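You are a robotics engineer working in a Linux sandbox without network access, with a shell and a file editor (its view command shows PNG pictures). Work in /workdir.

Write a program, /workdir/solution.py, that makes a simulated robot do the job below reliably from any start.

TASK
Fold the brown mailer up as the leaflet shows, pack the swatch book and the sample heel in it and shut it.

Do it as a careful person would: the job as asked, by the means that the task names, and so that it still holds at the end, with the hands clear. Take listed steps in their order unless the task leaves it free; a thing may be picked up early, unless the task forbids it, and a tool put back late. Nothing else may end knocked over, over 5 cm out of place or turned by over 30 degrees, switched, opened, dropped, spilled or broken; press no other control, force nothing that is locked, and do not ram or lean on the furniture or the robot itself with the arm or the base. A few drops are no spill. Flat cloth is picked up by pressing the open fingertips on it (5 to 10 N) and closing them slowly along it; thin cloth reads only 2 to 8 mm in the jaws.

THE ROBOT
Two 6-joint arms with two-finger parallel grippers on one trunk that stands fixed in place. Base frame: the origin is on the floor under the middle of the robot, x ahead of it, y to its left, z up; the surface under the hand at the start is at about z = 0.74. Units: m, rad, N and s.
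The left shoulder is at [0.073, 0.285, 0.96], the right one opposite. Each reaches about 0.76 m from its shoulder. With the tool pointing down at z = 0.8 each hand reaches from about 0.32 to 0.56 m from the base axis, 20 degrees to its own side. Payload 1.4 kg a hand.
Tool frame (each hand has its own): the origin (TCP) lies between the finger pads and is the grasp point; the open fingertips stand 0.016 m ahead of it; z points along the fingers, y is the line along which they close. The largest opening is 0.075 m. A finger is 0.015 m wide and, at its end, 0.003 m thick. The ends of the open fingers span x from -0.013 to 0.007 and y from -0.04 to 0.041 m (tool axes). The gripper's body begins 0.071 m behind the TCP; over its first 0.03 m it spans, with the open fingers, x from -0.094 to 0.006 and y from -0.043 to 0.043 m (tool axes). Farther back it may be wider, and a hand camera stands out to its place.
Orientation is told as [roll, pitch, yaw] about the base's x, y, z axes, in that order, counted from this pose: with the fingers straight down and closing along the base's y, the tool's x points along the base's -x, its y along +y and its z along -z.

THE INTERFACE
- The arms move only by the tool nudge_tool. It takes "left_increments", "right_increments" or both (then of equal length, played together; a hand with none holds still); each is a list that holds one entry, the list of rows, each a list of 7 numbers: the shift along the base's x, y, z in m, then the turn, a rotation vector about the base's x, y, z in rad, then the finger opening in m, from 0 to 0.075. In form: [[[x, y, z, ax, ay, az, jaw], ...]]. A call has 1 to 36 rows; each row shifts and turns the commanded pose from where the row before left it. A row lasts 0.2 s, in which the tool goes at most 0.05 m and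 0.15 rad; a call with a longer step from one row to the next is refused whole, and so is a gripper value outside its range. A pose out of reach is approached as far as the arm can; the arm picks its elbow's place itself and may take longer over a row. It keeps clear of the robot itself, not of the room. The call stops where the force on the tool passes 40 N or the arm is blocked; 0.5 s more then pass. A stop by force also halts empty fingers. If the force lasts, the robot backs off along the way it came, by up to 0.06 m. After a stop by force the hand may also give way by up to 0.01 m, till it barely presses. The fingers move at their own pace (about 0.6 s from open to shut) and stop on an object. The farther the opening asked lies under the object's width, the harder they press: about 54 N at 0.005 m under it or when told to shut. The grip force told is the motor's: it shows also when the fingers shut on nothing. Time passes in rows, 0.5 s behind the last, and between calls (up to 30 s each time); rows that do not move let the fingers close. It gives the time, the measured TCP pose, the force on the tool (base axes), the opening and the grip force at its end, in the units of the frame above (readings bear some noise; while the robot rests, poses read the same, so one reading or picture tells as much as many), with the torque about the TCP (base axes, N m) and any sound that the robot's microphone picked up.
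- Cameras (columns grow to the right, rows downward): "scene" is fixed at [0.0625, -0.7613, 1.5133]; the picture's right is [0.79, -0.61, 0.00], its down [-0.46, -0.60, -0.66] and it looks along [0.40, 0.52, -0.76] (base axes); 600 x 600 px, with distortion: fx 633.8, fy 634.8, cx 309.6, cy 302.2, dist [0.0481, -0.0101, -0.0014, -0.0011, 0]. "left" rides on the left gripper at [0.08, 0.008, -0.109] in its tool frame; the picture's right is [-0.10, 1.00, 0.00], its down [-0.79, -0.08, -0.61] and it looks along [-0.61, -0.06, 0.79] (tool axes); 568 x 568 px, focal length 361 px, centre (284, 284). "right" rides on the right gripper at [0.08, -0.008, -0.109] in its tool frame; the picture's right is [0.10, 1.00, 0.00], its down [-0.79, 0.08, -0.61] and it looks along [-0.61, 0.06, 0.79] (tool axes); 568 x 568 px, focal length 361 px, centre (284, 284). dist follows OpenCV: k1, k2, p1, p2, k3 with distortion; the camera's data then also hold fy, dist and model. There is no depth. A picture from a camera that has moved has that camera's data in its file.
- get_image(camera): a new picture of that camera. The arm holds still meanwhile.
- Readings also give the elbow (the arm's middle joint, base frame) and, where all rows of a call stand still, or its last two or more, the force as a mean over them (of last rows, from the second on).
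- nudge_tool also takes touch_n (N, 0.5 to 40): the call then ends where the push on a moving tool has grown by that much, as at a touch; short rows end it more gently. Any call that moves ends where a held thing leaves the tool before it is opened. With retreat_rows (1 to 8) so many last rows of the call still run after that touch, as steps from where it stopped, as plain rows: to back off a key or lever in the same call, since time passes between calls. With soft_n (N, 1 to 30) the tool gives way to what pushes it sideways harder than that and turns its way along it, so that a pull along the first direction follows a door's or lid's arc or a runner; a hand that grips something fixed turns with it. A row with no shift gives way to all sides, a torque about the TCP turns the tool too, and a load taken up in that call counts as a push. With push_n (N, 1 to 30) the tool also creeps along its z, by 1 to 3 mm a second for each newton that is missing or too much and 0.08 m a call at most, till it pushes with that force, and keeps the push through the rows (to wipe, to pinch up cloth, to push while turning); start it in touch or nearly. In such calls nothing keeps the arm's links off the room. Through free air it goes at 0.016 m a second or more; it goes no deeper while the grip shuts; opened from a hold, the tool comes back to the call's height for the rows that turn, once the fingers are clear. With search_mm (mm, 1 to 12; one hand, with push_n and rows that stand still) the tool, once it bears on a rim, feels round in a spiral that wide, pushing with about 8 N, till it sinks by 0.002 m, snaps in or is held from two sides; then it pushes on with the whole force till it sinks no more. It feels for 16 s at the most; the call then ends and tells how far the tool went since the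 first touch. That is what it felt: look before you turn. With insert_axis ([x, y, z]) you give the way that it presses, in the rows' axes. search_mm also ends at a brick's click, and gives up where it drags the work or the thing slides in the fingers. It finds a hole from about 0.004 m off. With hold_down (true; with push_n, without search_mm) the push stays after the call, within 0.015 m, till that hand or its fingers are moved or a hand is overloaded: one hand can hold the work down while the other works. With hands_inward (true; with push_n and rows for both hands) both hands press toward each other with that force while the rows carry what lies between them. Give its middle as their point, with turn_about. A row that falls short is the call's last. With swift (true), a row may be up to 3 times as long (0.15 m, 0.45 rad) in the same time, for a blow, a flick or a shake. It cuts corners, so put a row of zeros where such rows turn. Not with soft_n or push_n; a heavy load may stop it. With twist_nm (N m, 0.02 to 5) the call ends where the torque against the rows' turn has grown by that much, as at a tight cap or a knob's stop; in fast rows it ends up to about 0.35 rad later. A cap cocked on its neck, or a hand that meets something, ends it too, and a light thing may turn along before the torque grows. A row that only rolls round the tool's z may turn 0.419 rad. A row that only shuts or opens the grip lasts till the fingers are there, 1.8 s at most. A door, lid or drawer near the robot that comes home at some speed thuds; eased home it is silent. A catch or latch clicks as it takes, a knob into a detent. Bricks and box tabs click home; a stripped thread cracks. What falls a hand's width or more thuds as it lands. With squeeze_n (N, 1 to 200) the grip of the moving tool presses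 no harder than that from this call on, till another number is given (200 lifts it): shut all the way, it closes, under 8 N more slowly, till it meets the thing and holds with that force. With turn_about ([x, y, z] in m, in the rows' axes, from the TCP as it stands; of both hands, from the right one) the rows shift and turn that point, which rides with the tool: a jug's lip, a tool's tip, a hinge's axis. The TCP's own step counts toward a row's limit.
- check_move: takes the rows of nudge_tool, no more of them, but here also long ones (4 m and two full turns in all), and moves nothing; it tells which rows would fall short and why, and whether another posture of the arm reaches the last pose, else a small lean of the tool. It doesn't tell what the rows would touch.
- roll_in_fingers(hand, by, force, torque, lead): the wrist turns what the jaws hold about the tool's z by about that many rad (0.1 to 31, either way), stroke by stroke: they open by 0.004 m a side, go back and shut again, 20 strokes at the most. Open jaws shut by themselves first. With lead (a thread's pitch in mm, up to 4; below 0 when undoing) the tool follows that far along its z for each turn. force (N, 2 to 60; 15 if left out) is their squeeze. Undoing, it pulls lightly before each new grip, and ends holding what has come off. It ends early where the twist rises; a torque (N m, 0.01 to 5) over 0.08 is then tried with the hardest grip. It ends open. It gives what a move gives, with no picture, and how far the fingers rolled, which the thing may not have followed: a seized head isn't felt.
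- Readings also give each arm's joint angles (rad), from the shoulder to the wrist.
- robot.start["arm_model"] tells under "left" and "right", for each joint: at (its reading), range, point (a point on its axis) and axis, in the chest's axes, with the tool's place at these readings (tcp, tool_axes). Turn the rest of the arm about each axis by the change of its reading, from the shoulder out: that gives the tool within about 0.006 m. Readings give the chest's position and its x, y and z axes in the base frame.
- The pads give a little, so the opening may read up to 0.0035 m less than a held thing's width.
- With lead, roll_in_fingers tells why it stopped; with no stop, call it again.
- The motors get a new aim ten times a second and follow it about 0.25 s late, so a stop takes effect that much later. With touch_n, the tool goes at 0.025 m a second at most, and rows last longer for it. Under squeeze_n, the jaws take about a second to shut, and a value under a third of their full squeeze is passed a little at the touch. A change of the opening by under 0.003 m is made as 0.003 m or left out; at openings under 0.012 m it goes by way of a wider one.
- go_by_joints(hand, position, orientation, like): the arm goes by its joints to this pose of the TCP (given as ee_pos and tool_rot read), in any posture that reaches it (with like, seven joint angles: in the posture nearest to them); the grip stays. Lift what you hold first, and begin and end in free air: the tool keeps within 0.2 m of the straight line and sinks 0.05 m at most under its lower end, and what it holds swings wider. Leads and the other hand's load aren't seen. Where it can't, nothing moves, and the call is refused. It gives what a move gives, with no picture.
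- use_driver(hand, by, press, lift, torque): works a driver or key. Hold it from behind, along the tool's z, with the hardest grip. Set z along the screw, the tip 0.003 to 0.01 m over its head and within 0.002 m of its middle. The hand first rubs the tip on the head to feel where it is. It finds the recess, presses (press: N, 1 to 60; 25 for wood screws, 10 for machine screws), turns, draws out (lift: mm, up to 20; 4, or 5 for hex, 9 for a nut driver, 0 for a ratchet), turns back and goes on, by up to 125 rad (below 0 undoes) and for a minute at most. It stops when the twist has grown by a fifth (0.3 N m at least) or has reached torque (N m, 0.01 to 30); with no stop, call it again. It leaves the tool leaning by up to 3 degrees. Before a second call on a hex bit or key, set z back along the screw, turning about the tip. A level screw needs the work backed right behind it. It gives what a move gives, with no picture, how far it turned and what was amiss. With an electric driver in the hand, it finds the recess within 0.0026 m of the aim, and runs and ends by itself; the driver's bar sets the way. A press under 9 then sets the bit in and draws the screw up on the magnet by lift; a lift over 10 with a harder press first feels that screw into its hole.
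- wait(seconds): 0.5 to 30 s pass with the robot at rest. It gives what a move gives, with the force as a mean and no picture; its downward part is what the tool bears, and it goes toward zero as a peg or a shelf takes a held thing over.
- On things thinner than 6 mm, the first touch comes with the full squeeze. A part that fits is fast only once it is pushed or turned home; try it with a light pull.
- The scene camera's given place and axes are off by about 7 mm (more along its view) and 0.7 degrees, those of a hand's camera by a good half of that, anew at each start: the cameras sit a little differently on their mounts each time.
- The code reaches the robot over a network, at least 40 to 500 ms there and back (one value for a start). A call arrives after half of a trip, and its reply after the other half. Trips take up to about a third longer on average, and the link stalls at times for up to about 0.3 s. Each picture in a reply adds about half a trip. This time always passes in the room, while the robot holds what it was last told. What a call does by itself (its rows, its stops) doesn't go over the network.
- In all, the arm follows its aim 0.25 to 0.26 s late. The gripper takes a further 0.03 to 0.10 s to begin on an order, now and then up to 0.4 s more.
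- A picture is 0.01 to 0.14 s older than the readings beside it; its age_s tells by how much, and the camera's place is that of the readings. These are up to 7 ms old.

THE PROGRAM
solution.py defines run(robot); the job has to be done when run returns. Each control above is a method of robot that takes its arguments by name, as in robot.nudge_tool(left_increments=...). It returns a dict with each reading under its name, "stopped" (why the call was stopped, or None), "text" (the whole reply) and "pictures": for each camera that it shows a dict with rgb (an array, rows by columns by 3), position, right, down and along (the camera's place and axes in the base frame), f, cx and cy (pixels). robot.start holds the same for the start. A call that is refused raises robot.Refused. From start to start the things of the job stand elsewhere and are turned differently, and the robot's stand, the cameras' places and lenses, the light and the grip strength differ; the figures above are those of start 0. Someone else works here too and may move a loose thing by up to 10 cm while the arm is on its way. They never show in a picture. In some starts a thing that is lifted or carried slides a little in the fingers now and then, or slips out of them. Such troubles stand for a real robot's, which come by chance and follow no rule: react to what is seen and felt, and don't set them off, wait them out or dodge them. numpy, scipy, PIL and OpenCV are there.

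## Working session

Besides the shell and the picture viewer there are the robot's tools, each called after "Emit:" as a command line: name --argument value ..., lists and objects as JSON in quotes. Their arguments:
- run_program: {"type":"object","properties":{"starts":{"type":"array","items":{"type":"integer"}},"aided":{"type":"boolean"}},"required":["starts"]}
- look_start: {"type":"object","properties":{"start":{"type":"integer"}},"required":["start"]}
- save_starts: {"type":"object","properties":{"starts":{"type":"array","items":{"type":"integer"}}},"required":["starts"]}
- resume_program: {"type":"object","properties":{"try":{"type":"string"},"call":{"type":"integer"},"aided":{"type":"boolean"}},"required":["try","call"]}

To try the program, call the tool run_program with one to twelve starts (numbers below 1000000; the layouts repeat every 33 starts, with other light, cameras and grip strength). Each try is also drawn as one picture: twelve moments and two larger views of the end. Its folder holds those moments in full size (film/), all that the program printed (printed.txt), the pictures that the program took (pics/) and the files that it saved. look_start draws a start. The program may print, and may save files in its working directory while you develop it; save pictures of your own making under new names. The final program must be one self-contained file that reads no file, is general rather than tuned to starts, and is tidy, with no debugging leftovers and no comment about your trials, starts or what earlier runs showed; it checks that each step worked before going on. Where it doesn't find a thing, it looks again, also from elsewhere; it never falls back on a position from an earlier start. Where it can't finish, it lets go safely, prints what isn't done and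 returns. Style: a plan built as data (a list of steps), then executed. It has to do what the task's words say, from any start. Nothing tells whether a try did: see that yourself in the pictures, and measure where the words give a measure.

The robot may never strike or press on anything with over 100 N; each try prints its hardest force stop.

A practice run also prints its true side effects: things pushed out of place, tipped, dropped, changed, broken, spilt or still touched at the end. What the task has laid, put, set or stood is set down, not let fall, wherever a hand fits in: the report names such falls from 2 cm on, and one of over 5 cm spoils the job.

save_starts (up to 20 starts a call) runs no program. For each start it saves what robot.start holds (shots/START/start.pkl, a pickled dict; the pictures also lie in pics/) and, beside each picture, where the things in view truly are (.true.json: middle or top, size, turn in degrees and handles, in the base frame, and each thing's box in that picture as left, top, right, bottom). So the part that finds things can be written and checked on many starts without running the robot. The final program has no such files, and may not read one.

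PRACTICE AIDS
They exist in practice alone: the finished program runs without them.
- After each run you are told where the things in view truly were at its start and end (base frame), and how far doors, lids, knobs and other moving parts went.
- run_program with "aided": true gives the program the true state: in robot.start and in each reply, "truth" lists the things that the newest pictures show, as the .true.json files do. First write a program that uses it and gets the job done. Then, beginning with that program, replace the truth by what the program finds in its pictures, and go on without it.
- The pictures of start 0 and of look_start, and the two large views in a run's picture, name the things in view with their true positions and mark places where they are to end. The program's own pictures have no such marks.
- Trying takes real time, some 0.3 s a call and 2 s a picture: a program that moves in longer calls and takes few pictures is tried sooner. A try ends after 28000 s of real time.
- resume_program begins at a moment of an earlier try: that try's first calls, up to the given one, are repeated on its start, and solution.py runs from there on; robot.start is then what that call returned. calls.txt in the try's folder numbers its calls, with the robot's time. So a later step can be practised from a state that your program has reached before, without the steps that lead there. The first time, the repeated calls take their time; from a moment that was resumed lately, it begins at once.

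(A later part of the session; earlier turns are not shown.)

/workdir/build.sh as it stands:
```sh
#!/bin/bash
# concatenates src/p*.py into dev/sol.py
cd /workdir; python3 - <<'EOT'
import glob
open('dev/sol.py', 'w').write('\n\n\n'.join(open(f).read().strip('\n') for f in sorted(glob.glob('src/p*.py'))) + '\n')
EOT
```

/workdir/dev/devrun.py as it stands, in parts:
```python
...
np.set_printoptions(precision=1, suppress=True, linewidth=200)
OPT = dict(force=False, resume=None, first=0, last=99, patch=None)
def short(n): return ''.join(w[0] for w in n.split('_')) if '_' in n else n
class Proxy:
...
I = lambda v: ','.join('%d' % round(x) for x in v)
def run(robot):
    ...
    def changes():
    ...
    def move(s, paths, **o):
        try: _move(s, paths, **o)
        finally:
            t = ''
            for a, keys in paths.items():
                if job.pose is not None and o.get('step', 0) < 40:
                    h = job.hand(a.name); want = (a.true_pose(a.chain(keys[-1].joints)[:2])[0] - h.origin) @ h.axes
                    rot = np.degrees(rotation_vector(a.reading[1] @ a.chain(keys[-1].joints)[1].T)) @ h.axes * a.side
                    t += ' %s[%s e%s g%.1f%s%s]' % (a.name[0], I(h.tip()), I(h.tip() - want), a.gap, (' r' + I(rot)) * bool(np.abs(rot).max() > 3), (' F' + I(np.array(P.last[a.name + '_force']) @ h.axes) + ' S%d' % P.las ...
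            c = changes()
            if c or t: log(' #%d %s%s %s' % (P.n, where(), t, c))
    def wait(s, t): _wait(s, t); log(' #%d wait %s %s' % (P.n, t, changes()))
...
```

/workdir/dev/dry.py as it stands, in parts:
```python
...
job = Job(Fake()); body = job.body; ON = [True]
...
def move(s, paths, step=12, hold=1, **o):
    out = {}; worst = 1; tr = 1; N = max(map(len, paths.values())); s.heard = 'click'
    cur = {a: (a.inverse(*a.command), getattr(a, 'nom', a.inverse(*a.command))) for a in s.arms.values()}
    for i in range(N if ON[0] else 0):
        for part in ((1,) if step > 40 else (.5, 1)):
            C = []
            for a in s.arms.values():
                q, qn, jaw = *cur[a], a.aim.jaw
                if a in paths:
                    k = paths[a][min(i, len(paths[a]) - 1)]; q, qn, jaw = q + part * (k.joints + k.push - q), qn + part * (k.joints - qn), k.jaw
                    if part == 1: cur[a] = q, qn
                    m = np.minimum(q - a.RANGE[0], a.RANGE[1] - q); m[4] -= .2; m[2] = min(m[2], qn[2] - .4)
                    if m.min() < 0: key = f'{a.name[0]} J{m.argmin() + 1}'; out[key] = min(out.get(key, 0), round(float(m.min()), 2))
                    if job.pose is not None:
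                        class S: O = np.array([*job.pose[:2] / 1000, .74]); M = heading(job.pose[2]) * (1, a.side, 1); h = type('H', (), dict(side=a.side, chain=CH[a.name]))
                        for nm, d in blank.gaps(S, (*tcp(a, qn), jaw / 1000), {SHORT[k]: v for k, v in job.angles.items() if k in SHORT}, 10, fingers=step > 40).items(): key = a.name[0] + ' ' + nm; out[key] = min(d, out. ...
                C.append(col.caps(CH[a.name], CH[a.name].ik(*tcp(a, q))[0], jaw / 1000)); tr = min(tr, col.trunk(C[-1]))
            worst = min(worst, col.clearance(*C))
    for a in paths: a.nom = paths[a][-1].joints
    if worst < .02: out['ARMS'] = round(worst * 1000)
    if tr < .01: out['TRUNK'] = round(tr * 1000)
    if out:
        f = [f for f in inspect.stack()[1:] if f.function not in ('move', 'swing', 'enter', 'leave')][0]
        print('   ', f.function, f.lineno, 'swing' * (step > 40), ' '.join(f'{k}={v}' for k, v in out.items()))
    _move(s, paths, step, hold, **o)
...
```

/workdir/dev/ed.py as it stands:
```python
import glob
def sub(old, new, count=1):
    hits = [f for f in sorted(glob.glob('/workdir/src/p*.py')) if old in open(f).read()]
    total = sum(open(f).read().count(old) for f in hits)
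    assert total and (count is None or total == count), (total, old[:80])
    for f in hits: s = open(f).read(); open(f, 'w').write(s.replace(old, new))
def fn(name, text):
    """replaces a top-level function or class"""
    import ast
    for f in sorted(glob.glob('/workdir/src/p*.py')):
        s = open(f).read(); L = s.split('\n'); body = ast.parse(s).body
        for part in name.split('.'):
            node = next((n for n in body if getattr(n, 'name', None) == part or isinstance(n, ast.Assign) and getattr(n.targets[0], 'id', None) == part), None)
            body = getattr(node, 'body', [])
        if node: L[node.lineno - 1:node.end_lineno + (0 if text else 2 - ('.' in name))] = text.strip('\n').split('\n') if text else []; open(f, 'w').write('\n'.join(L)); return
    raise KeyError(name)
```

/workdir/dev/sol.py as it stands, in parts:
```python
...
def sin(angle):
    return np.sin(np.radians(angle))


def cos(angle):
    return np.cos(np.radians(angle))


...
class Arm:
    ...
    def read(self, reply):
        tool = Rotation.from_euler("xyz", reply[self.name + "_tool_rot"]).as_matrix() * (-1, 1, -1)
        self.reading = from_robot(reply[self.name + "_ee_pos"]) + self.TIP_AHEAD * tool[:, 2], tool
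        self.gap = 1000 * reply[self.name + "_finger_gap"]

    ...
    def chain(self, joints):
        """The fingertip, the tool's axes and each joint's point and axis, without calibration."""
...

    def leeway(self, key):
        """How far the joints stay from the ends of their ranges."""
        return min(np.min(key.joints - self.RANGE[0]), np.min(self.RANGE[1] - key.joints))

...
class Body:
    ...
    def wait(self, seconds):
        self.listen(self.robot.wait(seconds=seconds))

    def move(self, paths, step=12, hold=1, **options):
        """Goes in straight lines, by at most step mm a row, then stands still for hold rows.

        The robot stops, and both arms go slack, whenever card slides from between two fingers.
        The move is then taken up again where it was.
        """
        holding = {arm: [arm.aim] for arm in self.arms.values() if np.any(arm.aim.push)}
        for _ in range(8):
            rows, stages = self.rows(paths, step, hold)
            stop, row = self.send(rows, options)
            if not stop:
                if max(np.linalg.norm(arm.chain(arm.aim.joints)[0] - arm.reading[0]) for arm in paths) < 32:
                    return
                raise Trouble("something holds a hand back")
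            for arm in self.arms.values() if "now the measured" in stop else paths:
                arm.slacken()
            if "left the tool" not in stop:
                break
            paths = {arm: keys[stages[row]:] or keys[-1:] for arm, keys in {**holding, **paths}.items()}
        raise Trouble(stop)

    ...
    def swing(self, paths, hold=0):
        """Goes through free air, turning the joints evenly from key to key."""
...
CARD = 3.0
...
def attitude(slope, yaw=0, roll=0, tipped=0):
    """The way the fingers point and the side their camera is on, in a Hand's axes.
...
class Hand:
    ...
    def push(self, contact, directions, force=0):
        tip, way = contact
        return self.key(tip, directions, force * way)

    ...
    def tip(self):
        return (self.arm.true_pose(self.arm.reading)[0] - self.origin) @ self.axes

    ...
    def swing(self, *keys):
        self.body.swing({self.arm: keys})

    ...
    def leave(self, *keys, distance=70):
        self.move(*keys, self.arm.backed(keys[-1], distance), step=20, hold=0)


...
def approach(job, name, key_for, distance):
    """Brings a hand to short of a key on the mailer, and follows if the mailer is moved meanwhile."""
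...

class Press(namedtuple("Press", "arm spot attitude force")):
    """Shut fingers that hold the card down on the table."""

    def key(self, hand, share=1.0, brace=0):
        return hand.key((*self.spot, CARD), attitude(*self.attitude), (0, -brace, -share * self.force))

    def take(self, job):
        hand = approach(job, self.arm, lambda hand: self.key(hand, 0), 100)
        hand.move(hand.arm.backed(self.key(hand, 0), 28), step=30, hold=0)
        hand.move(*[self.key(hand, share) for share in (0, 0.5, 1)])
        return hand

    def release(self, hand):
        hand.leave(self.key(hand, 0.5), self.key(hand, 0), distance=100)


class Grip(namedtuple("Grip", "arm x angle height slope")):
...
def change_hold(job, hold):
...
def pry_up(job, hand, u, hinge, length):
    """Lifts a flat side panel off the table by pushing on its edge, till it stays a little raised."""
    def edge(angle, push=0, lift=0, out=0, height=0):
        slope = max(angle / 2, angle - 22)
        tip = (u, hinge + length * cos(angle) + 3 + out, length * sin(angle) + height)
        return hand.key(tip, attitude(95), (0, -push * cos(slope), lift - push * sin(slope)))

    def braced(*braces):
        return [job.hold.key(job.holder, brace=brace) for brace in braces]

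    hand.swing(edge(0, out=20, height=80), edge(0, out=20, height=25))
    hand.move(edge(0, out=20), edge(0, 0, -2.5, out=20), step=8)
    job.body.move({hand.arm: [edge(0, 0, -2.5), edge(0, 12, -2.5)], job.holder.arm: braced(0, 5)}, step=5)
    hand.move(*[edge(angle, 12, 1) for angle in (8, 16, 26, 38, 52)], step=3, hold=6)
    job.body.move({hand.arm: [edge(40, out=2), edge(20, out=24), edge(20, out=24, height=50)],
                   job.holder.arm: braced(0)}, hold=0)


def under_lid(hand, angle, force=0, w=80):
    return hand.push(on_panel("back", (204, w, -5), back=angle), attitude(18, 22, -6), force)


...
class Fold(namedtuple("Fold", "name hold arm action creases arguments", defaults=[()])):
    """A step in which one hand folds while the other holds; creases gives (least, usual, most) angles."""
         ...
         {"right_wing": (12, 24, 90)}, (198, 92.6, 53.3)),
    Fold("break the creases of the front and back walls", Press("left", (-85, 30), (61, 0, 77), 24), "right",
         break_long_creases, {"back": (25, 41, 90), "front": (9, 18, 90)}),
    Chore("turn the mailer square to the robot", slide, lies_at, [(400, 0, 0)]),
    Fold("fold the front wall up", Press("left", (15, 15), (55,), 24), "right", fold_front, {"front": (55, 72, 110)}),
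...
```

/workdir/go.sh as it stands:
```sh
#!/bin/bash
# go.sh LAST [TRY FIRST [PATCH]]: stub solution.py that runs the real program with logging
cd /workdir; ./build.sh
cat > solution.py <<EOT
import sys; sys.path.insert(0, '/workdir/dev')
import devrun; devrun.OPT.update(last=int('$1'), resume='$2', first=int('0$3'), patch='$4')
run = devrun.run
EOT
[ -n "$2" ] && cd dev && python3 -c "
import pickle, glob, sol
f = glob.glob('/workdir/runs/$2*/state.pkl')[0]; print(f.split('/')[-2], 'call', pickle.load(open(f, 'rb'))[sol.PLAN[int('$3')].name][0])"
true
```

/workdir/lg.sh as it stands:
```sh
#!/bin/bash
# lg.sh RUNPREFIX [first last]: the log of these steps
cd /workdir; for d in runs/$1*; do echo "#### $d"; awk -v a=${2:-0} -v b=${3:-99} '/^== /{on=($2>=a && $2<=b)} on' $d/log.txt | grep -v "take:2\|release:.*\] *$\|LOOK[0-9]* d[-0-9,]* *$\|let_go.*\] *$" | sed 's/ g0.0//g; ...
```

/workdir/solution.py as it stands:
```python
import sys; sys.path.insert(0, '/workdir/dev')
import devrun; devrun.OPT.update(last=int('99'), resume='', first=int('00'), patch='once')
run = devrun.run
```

```bash
cd /workdir; ./lg.sh 088 3 5
```

```text
#### runs/088_start1
== 3 slide the blank within reach of both hands (#65, 110 s)
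 #67 slide:11 l[-23,114,4 e-3,0,1] r[20,112,4 e0,-1,1] 
 #68 slide:12 l[114,259,2 e-1,3,-1] r[-10,-70,6 e3,-5,3] @392,-30,-21
 #69 slide:13 l[113,257,88 e-1,1,-5] r[-15,-64,90 e-2,1,-3] 
 #75 slide:11 l[-50,102,2 e0,-1,-1] r[49,104,5 e-1,0,2] 
 #76 slide:12 l[-37,134,2 e-1,4,-1] r[27,88,5 e0,-3,2] @396,-13,-28
 #77 slide:13 l[-38,131,88 e-2,1,-5] r[26,93,90 e-1,2,-3] 
== 4 pry the right lid wing up (#81, 140 s)
 #86 take:3 l[168,29,-7 e-7,-1,-10] 
 #90 pry_up:11 r[196,168,-1 e-2,-1,-1] 
 #91 pry_up:12 r[194,144,0 e-4,-5,0] l[167,26,-6 e-7,-4,-9] 
 #92 pry_up:13 r[201,77,50 e3,-51,8 r-10,-3,-1] rw=108
  TROUBLE something holds a hand back
 #93 let_go:8 r[200,82,46 e-2,5,-4] rw=105
 #95 let_go:8 r[197,86,113 e-2,2,-6] rw=57
 #98 let_go:8 l[176,30,8 e9,4,14] @397,-15,-29
 #100 let_go:8 l[122,52,38 e-2,1,-6] @394,-14,-29
FAILED 4 pry the right lid wing up something holds a hand back
END #102 rw=57
#### runs/088_start5
== 3 slide the blank within reach of both hands (#65, 114 s)
 #67 slide:11 l[-30,114,2 e-2,2,-1] r[28,111,3 e0,0,0] 
 #68 slide:12 l[43,199,2 e0,7,-1] r[-33,20,5 e6,-3,2] @395,-19,-23
 #69 slide:13 l[43,193,89 e-1,1,-4] r[-39,25,89 e0,2,-4] 
 #75 slide:11 l[-53,102,2 e-2,-1,-1] r[50,103,3 e-1,0,0] 
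 #76 slide:12 l[-39,124,3 e2,7,0] r[28,99,3 e-5,-2,0] @396,-11,-29
 #77 slide:13 l[-41,119,89 e0,2,-4] r[31,102,90 e-2,1,-3] 
== 4 pry the right lid wing up (#81, 145 s)
 #86 take:3 l[168,34,-5 e-7,4,-8] 
 #90 pry_up:11 r[197,169,0 e-1,0,0] 
 #91 pry_up:12 r[195,144,1 e-3,-5,1] l[167,29,-5 e-7,-1,-8] 
 #92 pry_up:13 r[196,116,48 e-2,-13,6] rw=63
 #93 pry_up:14 r[193,170,64 e-5,0,-4] l[167,33,-6 e-7,2,-9] rw=26
 #96 LOOK5 d-9,2,0 rw=26(26) 
== 5 break the creases of the front and back walls (#96, 180 s)
 #102 take:3 l[-87,34,0 e-2,4,-3] 
 #106 break_long_creases:8 r[203,136,2 e0,4,-1] 
 #107 break_long_creases:9 r[206,91,55 e3,3,3] lo=2 front=8 back=5 rw=33 lid=3 @398,-11,-28 TILT8
 #108 break_long_creases:10 r[51,91,246 e4,3,-2] ro=2 front=59 back=9 lid=7 @371,4,-28 TILT60
 #109 break_long_creases:11 r[194,82,50 e0,2,-3] lo=3 front=15 back=-0 lid=0 @398,-10,-28 TILT15
 #110 release:1 l[-90,83,83 e-2,2,-5] lo=1 ro=0 front=21 @400,12,-25 TILT8
 #111 approach:4 @404,15,-23 TILT6
 #113 take:3 l[0,67,1 e0,5,-2] @409,21,-20
 #114 break_long_creases:13 r[59,80,134 e-17,0,-7 r1,2,-4] 
 #115 break_long_creases:14 r[184,189,72 e0,-1,-2] 
 #118 LOOK8 d-10,1,0 front=21(21) back=2(0) 
FAILED 5 break the creases of the front and back walls it didn't come out right
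END #123 front=21 rw=32
```

```bash
cd /workdir/dev; python3 - <<'EOT'
from ed import *
sub('''    hand.move(*[edge(angle, 12, 1) for angle in (8, 16, 26, 38, 52)], step=3, hold=6)
    job.body.move({hand.arm: [edge(40, out=2), edge(20, out=24), edge(20, out=24, height=50)],
''', '''    for angle in (16, 26, 38, 50):
        hand.move(edge(angle, np.interp(hand.tip()[2] / length, (0.25, 0.65), (12, 6)), 1), step=3, hold=0)
    job.body.wait(1.5)
    job.body.move({hand.arm: [edge(40, out=2), edge(20, out=24), edge(20, out=24, height=50)],
''')
fn('break_long_creases', '''def reach_under_wing(hand):
    low = attitude(35, 25)
    hand.swing(hand.key((195, 185, 90), low), hand.key((195, 175, 25), low))
    hand.move(hand.key((195, 165, 3), low, -Z), hand.key((203, 130, 3), low, -Z), step=8)


def break_front_crease(job, hand):
    """With the front wall held down, swings all the rest up from under the lid."""
    def raised(angle, force=1.5, w=88):
        return hand.push(((272 * cos(angle) - 64, w, 272 * sin(angle)), cos(angle) * Z - sin(angle) * X),
                         attitude(12, 15), force)

    reach_under_wing(hand)
    hand.move(hand.key((205, 128, 30), attitude(25, 20)), hand.key((205, 120, 62), attitude(12, 15)), raised(11))
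    hand.move(*map(raised, range(18, 67, 8)), step=20, hold=3)
    hand.move(*map(raised, range(55, 14, -10)), raised(9, 0), raised(9, 0, 190), step=25, hold=0)
    change_hold(job, None)


def break_back_crease(job, hand):
    reach_under_wing(hand)
    hand.move(hand.key((203, 122, 22), attitude(27, 22), Z), hand.key((200, 104, 38), attitude(20, 22, -6), 2 * Z),
              under_lid(hand, 21, 2.5), step=8)
    hand.move(*[under_lid(hand, angle, 3) for angle in (35, 48, 60, 76, 88)], step=20, hold=4)
    hand.move(*[under_lid(hand, angle) for angle in (70, 55, 36)], under_lid(hand, 34, w=190), step=25, hold=0)
''')
sub('''    Fold("break the creases of the front and back walls", Press("left", (-85, 30), (61, 0, 77), 24), "right",
         break_long_creases, {"back": (25, 41, 90), "front": (9, 18, 90)}),
''', '''    Fold("break the front wall's crease", Press("left", (-85, 30), (61, 0, 77), 24), "right", break_front_crease,
         {"front": (9, 18, 110)}),
    Fold("break the back wall's crease", Press("left", (0, 62), (59, 0, 90), 22), "right", break_back_crease,
         {"back": (25, 41, 110)}),
''')
fn('Press', '''class Press(namedtuple("Press", "arm spot attitude force")):
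    """Shut fingers that hold the card down on the table."""

    def key(self, hand, share=1.0, brace=0, height=0):
        return hand.key((*self.spot, CARD + height), attitude(*self.attitude), (0, -brace, -share * self.force))

    def take(self, job):
        hand = approach(job, self.arm, lambda hand: self.key(hand, 0), 100)
        hand.move(self.key(hand, 0, height=25), step=30, hold=0)
        hand.move(*[self.key(hand, share) for share in (0, 0.5, 1)])
        return hand

    def release(self, hand):
        hand.leave(self.key(hand, 0.5), self.key(hand, 0), self.key(hand, 0, height=20), distance=80)
''')
EOT
cd ..; ./build.sh; cd dev; python3 dry.py 5 4 6; cd ..; ./go.sh 99 088_start1 4 once
```

```text
4 pry the right lid wing up
    pry_up 994  ARMS=13
    pry_up 996  ARMS=18
5 break the front wall's crease
6 break the back wall's crease
088_start1 call 81
```

Emit:
resume_program --try "088_start1" --call 81 --aided true

```text
start 1: the program ran to its end; ended at 191 s after 24 calls; force stops 0; side effects: none; picture: runs/089_start1/film.png
truly, at the start (base frame, m): brown mailer middle [0.374, -0.162, 0.741], turned -80.0 degrees; swatch book middle [0.37, 0.207, 0.748], turned 177.0 degrees; brown mailer inside top [0.378, -0.162, 0.743], turned -80.0 degrees; sample heel middle [0.433, -0.519, 0.748], turned -16.0 degrees; brown mailer right inner wall middle [0.409, -0.364, 0.741], turned to 0.0 degrees (shut 90.0, open 0.0); brown mailer right wall top middle [0.403, -0.33, 0.741], turned to 0.0 degrees (shut 90.0, open 0.0); brown mailer right front ear middle [0.303, -0.305, 0.741], turned to -0.0 degrees (shut 90.0, open 0.0); brown mailer right outer wall middle [0.397, -0.295, 0.741], turned to 0.0 degrees (shut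 90.0, open 0.0); brown mailer right back ear middle [0.489, -0.273, 0.741], turned to 0.0 degrees (shut 90.0, open 0.0); brown mailer front wall middle [0.281, -0.178, 0.741], turned to 0.0 degrees (shut 90.0, open 0.0); brown mailer back wall middle [0.469, -0.146, 0.741], turned to -0.0 degrees (shut 90.0, open 0.0); brown mailer right lid wing middle [0.582, -0.244, 0.741], turned to 0.0 degrees (shut 90.0, open 0.0); brown mailer lid middle [0.561, -0.131, 0.741], turned to 0.0 degrees (shut 90.0, open 0.0); brown mailer left front ear middle [0.26, -0.051, 0.741], turned to -0.0 degrees (shut 90.0, open 0.0); brown mailer left outer wall middle [0.352, -0.029, 0.741], turned to 0.0 degrees (shut 90.0, open 0.0); brown mailer left inner wall middle [0.34, 0.039, 0.741], turned to 0.0 degrees (shut 90.0, open 0.0)
truly, at the end (base frame, m): brown mailer middle [0.393, -0.013, 0.742], turned -118.0 degrees; swatch book middle [0.406, 0.377, 0.748], turned -160.0 degrees; brown mailer inside top [0.397, -0.015, 0.743], turned -118.0 degrees; sample heel middle [0.433, -0.519, 0.748], turned -16.0 degrees; brown mailer right back ear middle [0.415, -0.171, 0.742], turned to 0.0 degrees (shut 90.0, open 0.0); brown mailer left front ear middle [0.372, 0.145, 0.742], turned to 0.0 degrees (shut 90.0, open 0.0); brown mailer right lid wing middle [0.506, -0.204, 0.748], turned to 16.7 degrees (shut 90.0, open 0.0); brown mailer left inner wall middle [0.491, 0.167, 0.742], turned to 0.0 degrees (shut 90.0, open 0.0); brown mailer right inner wall middle [0.296, -0.192, 0.742], turned to 0.0 degrees (shut 90.0, open 0.0); brown mailer left wall top middle [0.474, 0.137, 0.742], turned to 0.2 degrees (shut 90.0, open 0.0); brown mailer right wall top middle [0.312, -0.162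, 0.742], turned to 0.0 degrees (shut 90.0, open 0.0); brown mailer right outer wall middle [0.329, -0.131, 0.742], turned to 0.0 degrees (shut 90.0, open 0.0); brown mailer left outer wall middle [0.458, 0.106, 0.742], turned to -0.0 degrees (shut 90.0, open 0.0); brown mailer back wall middle [0.477, -0.058, 0.742], turned to -0.0 degrees (shut 90.0, open 0.0); brown mailer lid middle [0.56, -0.103, 0.742], turned to 0.0 degrees (shut 90.0, open 0.0); brown mailer front wall middle [0.31, 0.033, 0.742], turned to 0.1 degrees (shut 90.0, open 0.0)
truly, parts that move: brown mailer right inner wall turns from 90 (shut) to 0 (open) degrees: 0 at the start, 0 to 0 on the way, 0 at the end; brown mailer right wall top turns from 90 (shut) to 0 (open) degrees: 0 at the start, 0 to 0 on the way, 0 at the end; brown mailer right front ear turns from 90 (shut) to 0 (open) degrees: -0 at the start, -0 to 0.1 on the way, 0.1 at the end; brown mailer right outer wall turns from 90 (shut) to 0 (open) degrees: 0 at the start, 0 to 0 on the way, 0 at the end; brown mailer right back ear turns from 90 (shut) to 0 (open) degrees: 0 at the start, 0 to 0 on the way, 0 at the end; brown mailer front wall turns from 90 (shut) to 0 (open) degrees: 0 at the start, 0 to 0.1 on the way, 0.1 at the end; brown mailer back wall turns from 90 (shut) to 0 (open) degrees: -0 at the start, -0 to -0 on the way, -0 at the end; brown mailer right lid wing turns from 90 (shut) to 0 (open) degrees: 0 at the start, 0 to 33.2 on the way, 16.7 at the end
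  TROUBLE something holds a hand back
FAILED 4 pry the right lid wing up something holds a hand back
END #105 rw=17
```

```bash
cd /workdir; ./lg.sh 089
```

```text
#### runs/089_start1
== 4 pry the right lid wing up (#81, 0 s)
 #82 approach:4 @396,-13,-28 book=406,377,748,-160,0 heel=433,-519,748,-16,0
 #86 take:3 l[168,29,-7 e-7,-1,-10] 
 #90 pry_up:11 r[197,168,-1 e-1,-1,-1] 
 #91 pry_up:12 r[195,144,0 e-3,-5,0] l[168,23,-6 e-7,-6,-9] 
 #92 pry_up:14 r[195,143,10 e-3,-4,-5] rw=10
 #93 pry_up:14 r[195,142,16 e-3,-2,-7] rw=17
 #94 pry_up:14 r[195,135,29 e-3,-2,-4] rw=33
 #95 pry_up:14 r[201,96,40 e3,-34,-1 r-6,-2,-1] rw=17
  TROUBLE something holds a hand back
 #103 let_go:8 l[123,49,39 e-2,0,-4] @393,-13,-28
FAILED 4 pry the right lid wing up something holds a hand back
END #105 rw=17
```

```bash
cd /workdir/dev; python3 - <<'EOT'
from ed import *
sub('''    for angle in (16, 26, 38, 50):
        hand.move(edge(angle, np.interp(hand.tip()[2] / length, (0.25, 0.65), (12, 6)), 1), step=3, hold=0)
    job.body.wait(1.5)
    job.body.move({hand.arm: [edge(40, out=2), edge(20, out=24), edge(20, out=24, height=50)],
''', '''    for angle, push in ((20, 12), (30, 11), (38, 10), (44, 10), (50, 10)):
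        hand.move(edge(angle, push, 1), step=3, hold=0)
        if hand.tip()[2] > length * sin(38):
            break
    job.body.move({hand.arm: [edge(35, out=2), edge(20, out=24), edge(20, out=24, height=50)],
''')
sub('''                if max(np.linalg.norm(arm.chain(arm.aim.joints)[0] - arm.reading[0]) for arm in paths) < 32:
''', '''                if max(arm.astray() for arm in paths) < 32:
''')
sub('''    def leeway(self, key):
''', '''    def astray(self):
        """How far the fingertip is from its key, or from where the key's push would take it on."""
        way = np.linspace(self.chain(self.aim.joints)[0], self.command[0], 10)
        return np.linalg.norm(way - self.reading[0], axis=1).min()

    def leeway(self, key):
''')
EOT
cd ..; ./go.sh 99 088_start1 4 once
```

```text
088_start1 call 81
```

Emit:
resume_program --try "088_start1" --call 81 --aided true

```text
start 1: the program ran to its end; ended at 224 s after 40 calls; force stops 1, the hardest at 40 N; side effects: none; picture: runs/090_start1/film.png
truly, at the start (base frame, m): brown mailer middle [0.374, -0.162, 0.741], turned -80.0 degrees; swatch book middle [0.37, 0.207, 0.748], turned 177.0 degrees; brown mailer inside top [0.378, -0.162, 0.743], turned -80.0 degrees; sample heel middle [0.433, -0.519, 0.748], turned -16.0 degrees; brown mailer right inner wall middle [0.409, -0.364, 0.741], turned to 0.0 degrees (shut 90.0, open 0.0); brown mailer right wall top middle [0.403, -0.33, 0.741], turned to 0.0 degrees (shut 90.0, open 0.0); brown mailer right front ear middle [0.303, -0.305, 0.741], turned to -0.0 degrees (shut 90.0, open 0.0); brown mailer right outer wall middle [0.397, -0.295, 0.741], turned to 0.0 degrees (shut 90.0, open 0.0); brown mailer right back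 ear middle [0.489, -0.273, 0.741], turned to 0.0 degrees (shut 90.0, open 0.0); brown mailer front wall middle [0.281, -0.178, 0.741], turned to 0.0 degrees (shut 90.0, open 0.0); brown mailer back wall middle [0.469, -0.146, 0.741], turned to -0.0 degrees (shut 90.0, open 0.0); brown mailer right lid wing middle [0.582, -0.244, 0.741], turned to 0.0 degrees (shut 90.0, open 0.0); brown mailer lid middle [0.561, -0.131, 0.741], turned to 0.0 degrees (shut 90.0, open 0.0); brown mailer left front ear middle [0.26, -0.051, 0.741], turned to -0.0 degrees (shut 90.0, open 0.0); brown mailer left outer wall middle [0.352, -0.029, 0.741], turned to 0.0 degrees (shut 90.0, open 0.0); brown mailer left inner wall middle [0.34, 0.039, 0.741], turned to 0.0 degrees (shut 90.0, open 0.0)
truly, at the end (base frame, m): brown mailer middle [0.39, -0.014, 0.742], turned -123.0 degrees; swatch book middle [0.406, 0.377, 0.748], turned -160.0 degrees; brown mailer inside top [0.393, -0.016, 0.743], turned -123.0 degrees; sample heel middle [0.433, -0.519, 0.748], turned -16.0 degrees; brown mailer left front ear middle [0.381, 0.144, 0.753], turned to 1.2 degrees (shut 90.0, open 0.0); brown mailer right back ear middle [0.4, -0.173, 0.742], turned to -0.0 degrees (shut 90.0, open 0.0); brown mailer right lid wing middle [0.488, -0.213, 0.748], turned to 15.9 degrees (shut 90.0, open 0.0); brown mailer left inner wall middle [0.5, 0.158, 0.742], turned to -0.0 degrees (shut 90.0, open 0.0); brown mailer left wall top middle [0.481, 0.13, 0.742], turned to 0.1 degrees (shut 90.0, open 0.0); brown mailer left outer wall middle [0.462, 0.1, 0.742], turned to 0.1 degrees (shut 90.0, open 0.0); brown mailer right wall top middle [0.298, -0.157, 0.742], turned to 0.0 degrees (shut 90.0,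 open 0.0); brown mailer right inner wall middle [0.279, -0.185, 0.742], turned to -0.0 degrees (shut 90.0, open 0.0); brown mailer right outer wall middle [0.317, -0.127, 0.742], turned to 0.1 degrees (shut 90.0, open 0.0); brown mailer back wall middle [0.47, -0.065, 0.742], turned to -0.2 degrees (shut 90.0, open 0.0); brown mailer front wall middle [0.311, 0.037, 0.752], turned to 20.4 degrees (shut 90.0, open 0.0); brown mailer lid middle [0.549, -0.116, 0.742], turned to 0.2 degrees (shut 90.0, open 0.0)
truly, parts that move: brown mailer right inner wall turns from 90 (shut) to 0 (open) degrees: 0 at the start, 0 to 0 on the way, -0 at the end; brown mailer right wall top turns from 90 (shut) to 0 (open) degrees: 0 at the start, 0 to 0 on the way, 0 at the end; brown mailer right front ear turns from 90 (shut) to 0 (open) degrees: -0 at the start, -0.8 to 0.1 on the way, -0.1 at the end; brown mailer right outer wall turns from 90 (shut) to 0 (open) degrees: 0 at the start, 0 to 0.1 on the way, 0.1 at the end; brown mailer right back ear turns from 90 (shut) to 0 (open) degrees: 0 at the start, -0.1 to 0 on the way, -0 at the end; brown mailer front wall turns from 90 (shut) to 0 (open) degrees: 0 at the start, 0 to 57.5 on the way, 20.4 at the end; brown mailer back wall turns from 90 (shut) to 0 (open) degrees: -0 at the start, -0.7 to 12.7 on the way, -0.2 at the end; brown mailer right lid wing turns from 90 (shut) to 0 (open) degrees: 0 at the start, 0 to 38.5 on the way, 15.9 at the end
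  STOP stopped in row 3 (left hand): the force on the tool passed its limit at 40 N (the readings are from after the stop); the commanded pose is now the measured one
  TROUBLE stopped in row 3 (left hand): the force on the tool passed its limit at 40 N (the readings are from after the stop); the commanded pose is now the measured one
FAILED 5 break the front wall's crease stopped in row 3 (left hand): the force on the tool passed its limit at 40 N (the readings are from after the stop); the commanded 
END #121 front=20 rw=16
```

```bash
cd /workdir; ./lg.sh 090
```

```text
#### runs/090_start1
== 4 pry the right lid wing up (#81, 0 s)
 #82 approach:4 @396,-13,-28 book=406,377,748,-160,0 heel=433,-519,748,-16,0
 #86 take:3 l[168,28,-7 e-7,-2,-10] 
 #90 pry_up:11 r[197,168,-1 e-1,-1,-1] 
 #91 pry_up:12 r[195,144,0 e-3,-5,0] l[167,23,-6 e-7,-7,-9] 
 #92 pry_up:14 r[195,142,13 e-3,-3,-6] rw=13
 #93 pry_up:14 r[195,139,22 e-3,-2,-4] rw=24
 #94 pry_up:14 r[196,133,33 e-2,-4,0] rw=38
 #95 pry_up:17 r[193,170,63 e-5,0,-5] l[167,27,-7 e-8,-3,-10] rw=15
 #98 LOOK2 d-8,3,0 rw=15(15) 
== 5 break the front wall's crease (#98, 174 s)
 #104 take:3 l[-86,31,1 e-1,1,-2] 
 #108 reach_under_wing:3 r[202,140,4 e-1,10,1] 
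 #109 break_front_crease:7 r[208,94,56 e5,6,4] front=8 back=5 rw=30 lid=2 @398,-11,-27 TILT8
 #110 break_front_crease:8 r[48,92,243 e2,4,-5] front=58 back=13 rw=23 lid=8 lo=4 @372,2,-27 TILT58
  STOP stopped in row 3 (left hand): the force on the tool passed its limit at 40 N 
 #111 break_front_crease:9 r[65,92,236 e-140,-98,194] front=53 back=7 lid=5 lo=1 @367,2,-31 TILT55
  TROUBLE stopped in row 3 (left hand): the force on the tool passed its limit at 40 N 
 #112 let_go:8 r[65,92,236 e0,0,0]  TILT55
 #113 let_go:8 r[65,92,236 e0,0,0]  TILT55
 #114 let_go:8 r[46,156,251 e-1,0,0] front=12 back=-1 @391,-17,-32
 #119 let_go:8 l[-92,64,58 e-5,2,-11] front=20 rw=16 @390,-14,-33
 #121 watch:4 lid=0
FAILED 5 break the front wall's crease stopped in row 3 (left hand): the force on the tool passed its limit at 40 N 
END #121 front=20 rw=16
```

```bash
cd /workdir; cat runs/090_start1/calls.txt | sed -n '100,113p' | cut -c1-260; ls runs/090_start1; python3 - <<'EOT'
import re
s = open('dev/devrun.py').read()
s = s.replace("""            c = changes()
            if c or t:""", """            for a in s.arms.values():
                F = np.array(P.last[a.name + '_force'])
                if np.linalg.norm(F) > OPT['big'] and job.pose is not None and np.linalg.norm(F - seen.get(a.name, 0)) > 3: t += ' F%s%s=%d' % (a.name[0], I(F @ job.hand(a.name).axes), np.linalg.norm(F)); seen[a.name] = F
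            c = changes()
            if c or t:""").replace("OPT = dict(", "OPT = dict(big=22, ")
open('dev/devrun.py', 'w').write(s)
EOT
./go.sh 99 090_start1 5 once
```

```text
100 181.9 s nudge_tool
101 182.0 s get_image
102 182.2 s get_image
103 183.5 s nudge_tool
104 186.1 s nudge_tool
105 186.2 s get_image
106 186.4 s get_image
107 192.7 s nudge_tool
108 195.3 s nudge_tool
109 198.0 s nudge_tool
110 202.0 s nudge_tool
111 203.2 s nudge_tool
112 204.4 s nudge_tool
113 205.6 s nudge_tool
calls.txt
film
film.png
log.txt
looks.pkl
pics
printed.txt
solution.py
state.pkl
090_start1 call 98
```

Emit:
resume_program --try "090_start1" --call 98 --aided true

```text
start 1: the program ran to its end; ended at 622 s after 202 calls; force stops 0; side effects: none; picture: runs/091_start1/film.png
truly, at the start (base frame, m): brown mailer middle [0.374, -0.162, 0.741], turned -80.0 degrees; swatch book middle [0.37, 0.207, 0.748], turned 177.0 degrees; brown mailer inside top [0.378, -0.162, 0.743], turned -80.0 degrees; sample heel middle [0.433, -0.519, 0.748], turned -16.0 degrees; brown mailer right inner wall middle [0.409, -0.364, 0.741], turned to 0.0 degrees (shut 90.0, open 0.0); brown mailer right wall top middle [0.403, -0.33, 0.741], turned to 0.0 degrees (shut 90.0, open 0.0); brown mailer right front ear middle [0.303, -0.305, 0.741], turned to -0.0 degrees (shut 90.0, open 0.0); brown mailer right outer wall middle [0.397, -0.295, 0.741], turned to 0.0 degrees (shut 90.0, open 0.0); brown mailer right back ear middle [0.489, -0.273, 0.741], turned to 0.0 degrees (shut 90.0, open 0.0); brown mailer front wall middle [0.281, -0.178, 0.741], turned to 0.0 degrees (shut 90.0, open 0.0); brown mailer back wall middle [0.469, -0.146, 0.741], turned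 to -0.0 degrees (shut 90.0, open 0.0); brown mailer right lid wing middle [0.582, -0.244, 0.741], turned to 0.0 degrees (shut 90.0, open 0.0); brown mailer lid middle [0.561, -0.131, 0.741], turned to 0.0 degrees (shut 90.0, open 0.0); brown mailer left front ear middle [0.26, -0.051, 0.741], turned to -0.0 degrees (shut 90.0, open 0.0); brown mailer left outer wall middle [0.352, -0.029, 0.741], turned to 0.0 degrees (shut 90.0, open 0.0); brown mailer left inner wall middle [0.34, 0.039, 0.741], turned to 0.0 degrees (shut 90.0, open 0.0)
truly, at the end (base frame, m): brown mailer middle [0.469, -0.002, 0.741], turned -91.0 degrees; swatch book middle [0.406, 0.377, 0.748], turned -160.0 degrees; brown mailer inside top [0.473, -0.002, 0.743], turned -91.0 degrees; sample heel middle [0.433, -0.519, 0.748], turned -16.0 degrees; brown mailer right lid wing middle [0.526, -0.118, 0.868], turned to 16.4 degrees (shut 90.0, open 0.0); brown mailer left lid wing middle [0.537, 0.112, 0.868], turned to 1.3 degrees (shut 90.0, open 0.0); brown mailer left wall top middle [0.472, 0.14, 0.794], turned to 55.8 degrees (shut 90.0, open 0.0); brown mailer left inner wall middle [0.471, 0.109, 0.805], turned to 57.5 degrees (shut 90.0, open 0.0); brown mailer left front ear middle [0.428, 0.099, 0.778], turned to 89.4 degrees (shut 90.0, open 0.0); brown mailer right front ear middle [0.423, -0.098, 0.778], turned to 96.7 degrees (shut 90.0, open 0.0); brown mailer right inner wall middle [0.464, -0.206, 0.742], turned to -0.0 degrees (shut 90.0, open 0.0); brown mailer left outer wall middle [0.472, 0.121, 0.766], turned to 50.5 degrees (shut 90.0, open 0.0); brown mailer right wall top middle [0.465, -0.172, 0.742], turned to 0.0 degrees (shut 90.0, open 0.0); brown mailer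 tuck flap middle [0.536, -0.004, 0.957], turned to -0.0 degrees (shut 90.0, open 0.0); brown mailer right outer wall middle [0.466, -0.137, 0.742], turned to 0.5 degrees (shut 90.0, open 0.0); brown mailer right back ear middle [0.503, -0.102, 0.772], turned to 91.0 degrees (shut 90.0, open 0.0)
truly, parts that move: brown mailer right inner wall turns from 90 (shut) to 0 (open) degrees: 0 at the start, 0 to 0 on the way, -0 at the end; brown mailer right wall top turns from 90 (shut) to 0 (open) degrees: 0 at the start, 0 to 0 on the way, 0 at the end; brown mailer right front ear turns from 90 (shut) to 0 (open) degrees: -0 at the start, -4.5 to 164.2 on the way, 96.7 at the end; brown mailer right outer wall turns from 90 (shut) to 0 (open) degrees: 0 at the start, 0 to 2.5 on the way, 0.5 at the end; brown mailer right back ear turns from 90 (shut) to 0 (open) degrees: 0 at the start, -68.4 to 154.7 on the way, 91 at the end; brown mailer front wall turns from 90 (shut) to 0 (open) degrees: 0 at the start, 0 to 136.9 on the way, 76.3 at the end; brown mailer back wall turns from 90 (shut) to 0 (open) degrees: -0 at the start, -0.4 to 159.1 on the way, 88.7 at the end; brown mailer right lid wing turns from 90 (shut) to 0 (open) degrees: 0 at the start, 0 to 39.5 on the way, 16.4 at the end
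  TROUBLE the side wall's tabs haven't clicked home
FAILED 16 roll the left side wall over the side wall's tabs haven't clicked home
END #300 back=89 front=76 lbe=86 lfe=89 li=58 lo=50 lt=56 rbe=91 rfe=97 rw=16
```

```bash
cd /workdir; ./lg.sh 091
```

```text
#### runs/091_start1
== 5 break the front wall's crease (#98, 0 s)
 #99 release:1 l[125,55,74 e0,-2,-5] rw=15 @396,-13,-28 book=406,377,748,-160,0 heel=433,-519,748,-16,0
 #104 take:3 l[-87,31,0 e-2,1,-3] Fl0,1,25=25 
 #108 reach_under_wing:3 r[202,139,4 e-1,9,1] 
 #109 break_front_crease:7 r[207,94,56 e4,6,4] front=8 back=5 rw=30 lid=2 TILT8
 #110 break_front_crease:8 r[47,93,243 e1,5,-6] front=57 back=13 rw=22 lid=8 lo=5 @372,2,-28 TILT57
 #111 break_front_crease:9 r[200,190,41 e-4,0,-2] Fl0,1,22=22 ro=2 front=13 back=-0 rw=17 lo=3 @397,-12,-28 TILT13
 #112 release:1 l[-95,68,87 e-4,-1,-6] ro=0 front=20 lid=0 lo=0
 #117 LOOK2 d-9,2,0 front=21(20) 
== 6 break the back wall's crease (#117, 217 s)
 #122 take:3 l[-3,62,0 e-3,0,-3] 
 #126 reach_under_wing:3 r[203,139,4 e0,9,1] 
 #127 break_back_crease:2 r[205,90,47 e8,10,1] back=12 rw=40 lid=7 @405,-13,-23
 #128 break_back_crease:4 r[87,90,129 e11,10,-12 r2,0,3] back=76 rw=30 lid=5 lw=-4 @399,-5,-28
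 #129 break_back_crease:5 r[182,191,74 e-2,1,0] back=32 rw=19 lid=0 lw=-2
 #132 LOOK5 d-8,1,1 back=30(32) 
== 7 turn the mailer square to the robot (#132, 249 s)
 #136 slide:11 l[-28,110,2 e0,-1,-1] r[24,113,5 e-3,1,2] 
 #137 slide:12 l[-72,90,1 e1,-2,-2] r[77,82,4 e-10,7,1] back=30 @407,1,-8
 #138 slide:13 l[-74,93,88 e-2,2,-5] r[82,78,89 e-5,3,-4] @409,1,-6
== 8 fold the front wall up (#142, 270 s)
 #147 take:3 l[12,19,-4 e-3,4,-7] 
 #151 fold_front:5 r[-145,49,9 e-2,1,1] 
 #152 fold_front:6 r[-37,49,35 e-2,1,3] rfe=-4 front=137 lfe=-4
 #153 fold_front:8 r[-107,98,99 e-2,-2,-1] rfe=-1 front=74 lfe=-1
 #156 LOOK9 d-7,0,0 front=75(74) 
== 9 fold the back wall up (#156, 295 s)
 #162 take:3 l[20,203,-3 e0,3,-6] Fl1,0,26=25 
 #167 fold_back:7 r[6,54,40 e-22,2,9 r0,5,0] rbe=-16 back=144 lid=2 lbe=-16
 #168 wait 18 rbe=-68 front=65 back=159 rw=10 lid=-3 lbe=-68
 #169 fold_back:9 r[96,198,135 e-4,-2,-3] rbe=-38 back=97 rw=17 lbe=-38
 #170 watch:4 lid=0
 #172 LOOK12 d-9,2,0 back=97(97) lbe=-35(-38) rbe=-35(-38) 
== 10 turn the right front ear in (#172, 354 s)
 #177 take:3 l[-73,55,19 e-1,1,0 g55.0] 
 #178 take:4 l[-73,56,19 e-1,2,0 g2.2] back=96 @411,1,-7
 #179 take:6 front=84 @419,-7,-1
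 #180 take:7 
 #184 fold_ear:9 r[-89,136,18 e-2,-1,1] 
 #185 fold_ear:14 r[-50,68,20 e-10,-3,-1] rfe=164 back=92 @422,-5,0
 #186 wait 6 
 #187 fold_ear:16 r[-50,174,83 e-4,-1,-3] rfe=97
 #190 LOOK15 d-8,2,0 rfe=88(97) 
== 11 turn the right back ear in (#190, 391 s)
 #192 LOOK16 d-8,2,0 rfe=88(97) 
 #194 fold_ear:13 r[67,132,11 e-13,-3,-6] rbe=3
 #195 fold_ear:14 r[42,70,27 e1,-1,6] rbe=155 back=82
 #196 wait 6 
 #197 fold_ear:16 r[-14,173,74 e-1,-1,-1] rbe=91
 #200 LOOK17 d-8,2,0 rfe=88(97) rbe=88(91) 
== 12 turn the left front ear in (#200, 418 s)
 #202 release:2 l[-69,58,20 e-2,1,-1 g55.2] front=74
 #207 LOOK18 d-12,2,0 rfe=88(97) 
 #208 take:3 r[-68,55,23 e-3,1,1 g54.8] 
 #209 take:4 front=84
 #210 take:6 
 #211 take:7 r[-70,55,20 e-6,4,-2 g2.2] 
 #213 LOOK19 d-11,2,0 rfe=88(97) 
 #215 fold_ear:9 l[-86,137,16 e0,0,0] 
 #216 fold_ear:14 l[-48,70,18 e-8,-1,-3] lfe=160
 #217 wait 6 
 #218 fold_ear:16 l[-51,176,82 e0,1,-5] lfe=94
 #221 LOOK20 d-12,0,0 lfe=88(94) rfe=88(97) 
== 13 turn the left back ear in (#221, 459 s)
 #223 LOOK21 d-12,0,0 lfe=88(94) rfe=88(97) 
 #225 fold_ear:13 l[68,133,9 e-12,-1,-8] Fr-1,3,22=22 back=87 lbe=9
 #226 fold_ear:14 l[44,73,25 e4,2,4] back=79 lbe=145
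 #227 wait 6 
 #228 fold_ear:16 l[-15,175,69 e2,1,-4] lbe=85
 #231 LOOK22 d-11,0,0 lfe=88(94) lbe=86(85) rfe=88(97) 
== 14 pry the left inner wall up (#231, 487 s)
 #233 release:2 r[-67,52,23 e-2,1,2 g55.2] front=75
 #237 LOOK23 d-12,1,0 lfe=88(94) rfe=88(97) 
 #238 take:3 r[-69,55,23 e-3,1,1 g55.2] 
 #239 take:4 front=84 @424,-2,0
 #240 take:6 r[-22,53,23 e-11,0,1 g2.2] front=88 back=80 @464,1,1
 #241 take:7 r[-24,54,19 e-13,2,-2 g2.2] 
 #243 LOOK24 d-13,0,0 lfe=88(94) rfe=88(97) 
 #245 pry_up:11 l[-11,255,-1 e1,-2,-1] 
 #246 pry_up:12 l[-12,233,-1 e0,-4,-1] r[-67,53,20 e-14,-2,-1 g2.2] Fr-3,5,22=22 
 #247 pry_up:14 l[-11,231,16 e1,-3,-5] li=8 lt=7
 #248 pry_up:14 l[-11,227,27 e1,-2,-3] li=13 lt=13
 #249 pry_up:14 l[-11,225,32 e1,1,-6] li=15 lt=15
 #250 pry_up:14 l[-11,221,39 e1,1,-4] li=24
 #251 pry_up:17 l[-15,258,65 e-3,1,-6] r[-66,58,19 e-13,2,-2 g2.2] li=8 lt=0
 #252 watch:4 Fr-1,2,23=22 
 #254 LOOK25 d-14,1,0 lfe=87(94) li=12(8) rfe=88(97) 
== 15 set the back wall upright (#254, 526 s)
 #256 LOOK26 d-12,0,1 lfe=87(94) rfe=88(97) 
 #258 right_back_wall:6 l[104,92,89 e3,12,-5] back=84 @468,-1,-1
 #259 right_back_wall:7 l[66,79,100 e1,-1,-2] front=92 back=92 lid=4 lw=4 TILT4
 #260 right_back_wall:8 l[87,200,97 e-1,0,-2] front=88 lw=1
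 #261 watch:4 lid=1
 #263 LOOK27 d-12,1,0 back=93(92) lfe=87(94) rfe=88(97) 
== 16 roll the left side wall over (#263, 544 s)
 #265 LOOK28 d-12,1,0 lfe=87(94) rfe=88(97) 
 #267 roll:24 l[-16,215,11 e-1,4,-4] lo=5 li=12 lt=4
 #268 roll:25 l[-23,99,87 e-3,1,-4 g39.8] back=90 lo=90 li=16 lbe=90 lt=9
 #269 roll:27 l[-14,104,76 e1,-5,11 g37.0] r[-66,57,19 e-12,2,-2 g2.2] li=18
 #270 roll:27 l[-15,100,69 e0,-3,5 g34.5] r[-67,55,20 e-12,0,-2 g2.2] li=22 lt=18
 #271 roll:27 l[-15,101,61 e0,1,-1 g30.1] r[-67,55,20 e-12,0,-2 g2.2] lt=33
 #272 roll:27 l[-17,104,48 e-2,7,-12 g27.7] r[-67,58,19 e-12,3,-3 g2.2] lfe=89 lo=88 li=19 lt=98
 #273 roll:27 l[-17,105,52 e-2,10,-4 g25.3] r[-67,59,19 e-13,4,-3 g2.2] Fr-2,-2,23=23 li=21
 #274 roll:27 l[-13,98,53 e2,5,1 g24.9] r[-67,58,19 e-12,4,-3 g2.2] li=26
 #275 roll:29 l[23,86,10 e-13,2,-2 g44.2] li=48
 #276 roll:31 l[23,90,10 e-13,2,-2 g34.8] lo=90 li=58
 #277 roll:31 l[23,93,10 e-13,1,-2 g27.7] li=70 lt=92
 #278 roll:31 l[23,95,10 e-13,0,-2 g25.1] li=76 lt=88
 #279 roll:31 l[23,97,10 e-13,-1,-2 g21.1] Fl-6,2,21=22 li=85 lt=83
 #280 roll:31 l[23,97,10 e-13,-3,-2 g19.1] li=90 lt=79
 #281 roll:33 l[22,97,9 e-14,-3,-3 g18.5 r-1,3,0] Fl-5,3,25=25 li=92 @470,-2,-2
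 #282 roll:34 l[22,98,9 e-14,-1,-3 g18.0 r-1,3,0] lt=77
 #283 roll:33 l[22,97,8 e-14,-3,-4 g17.2 r-1,3,0] Fl-4,1,28=27 li=95
 #284 roll:34 l[22,97,8 e-14,-2,-4 g17.2 r-1,3,0] lt=76
 #285 roll:33 l[20,98,6 e-16,-2,-6 g15.8 r-1,4,0] li=98
 #286 roll:34 l[20,98,6 e-16,-1,-6 g16.1 r-1,4,0] lt=74
 #287 roll:33 l[17,99,1 e-19,-1,-11 g15.2 r-1,4,0] Fl-3,2,31=30 li=100
 #288 roll:34 l[17,99,1 e-19,0,-11 g15.4 r0,4,0] Fl-1,0,28=28 
 #289 roll:37 l[-30,91,92 e0,0,-3 g29.5] lo=51 li=59 lbe=86 lt=57
  TROUBLE the side wall's tabs haven't clicked home
 #297 let_go:8 r[-64,56,23 e2,-3,4 g22.0] front=78
 #298 let_go:8 r[-69,93,77 e-3,1,-2 g22.0] front=76
FAILED 16 roll the left side wall over the side wall's tabs haven't clicked home
END #300 back=89 front=76 lbe=86 lfe=89 li=58 lo=50 lt=56 rbe=91 rfe=97 rw=16
```

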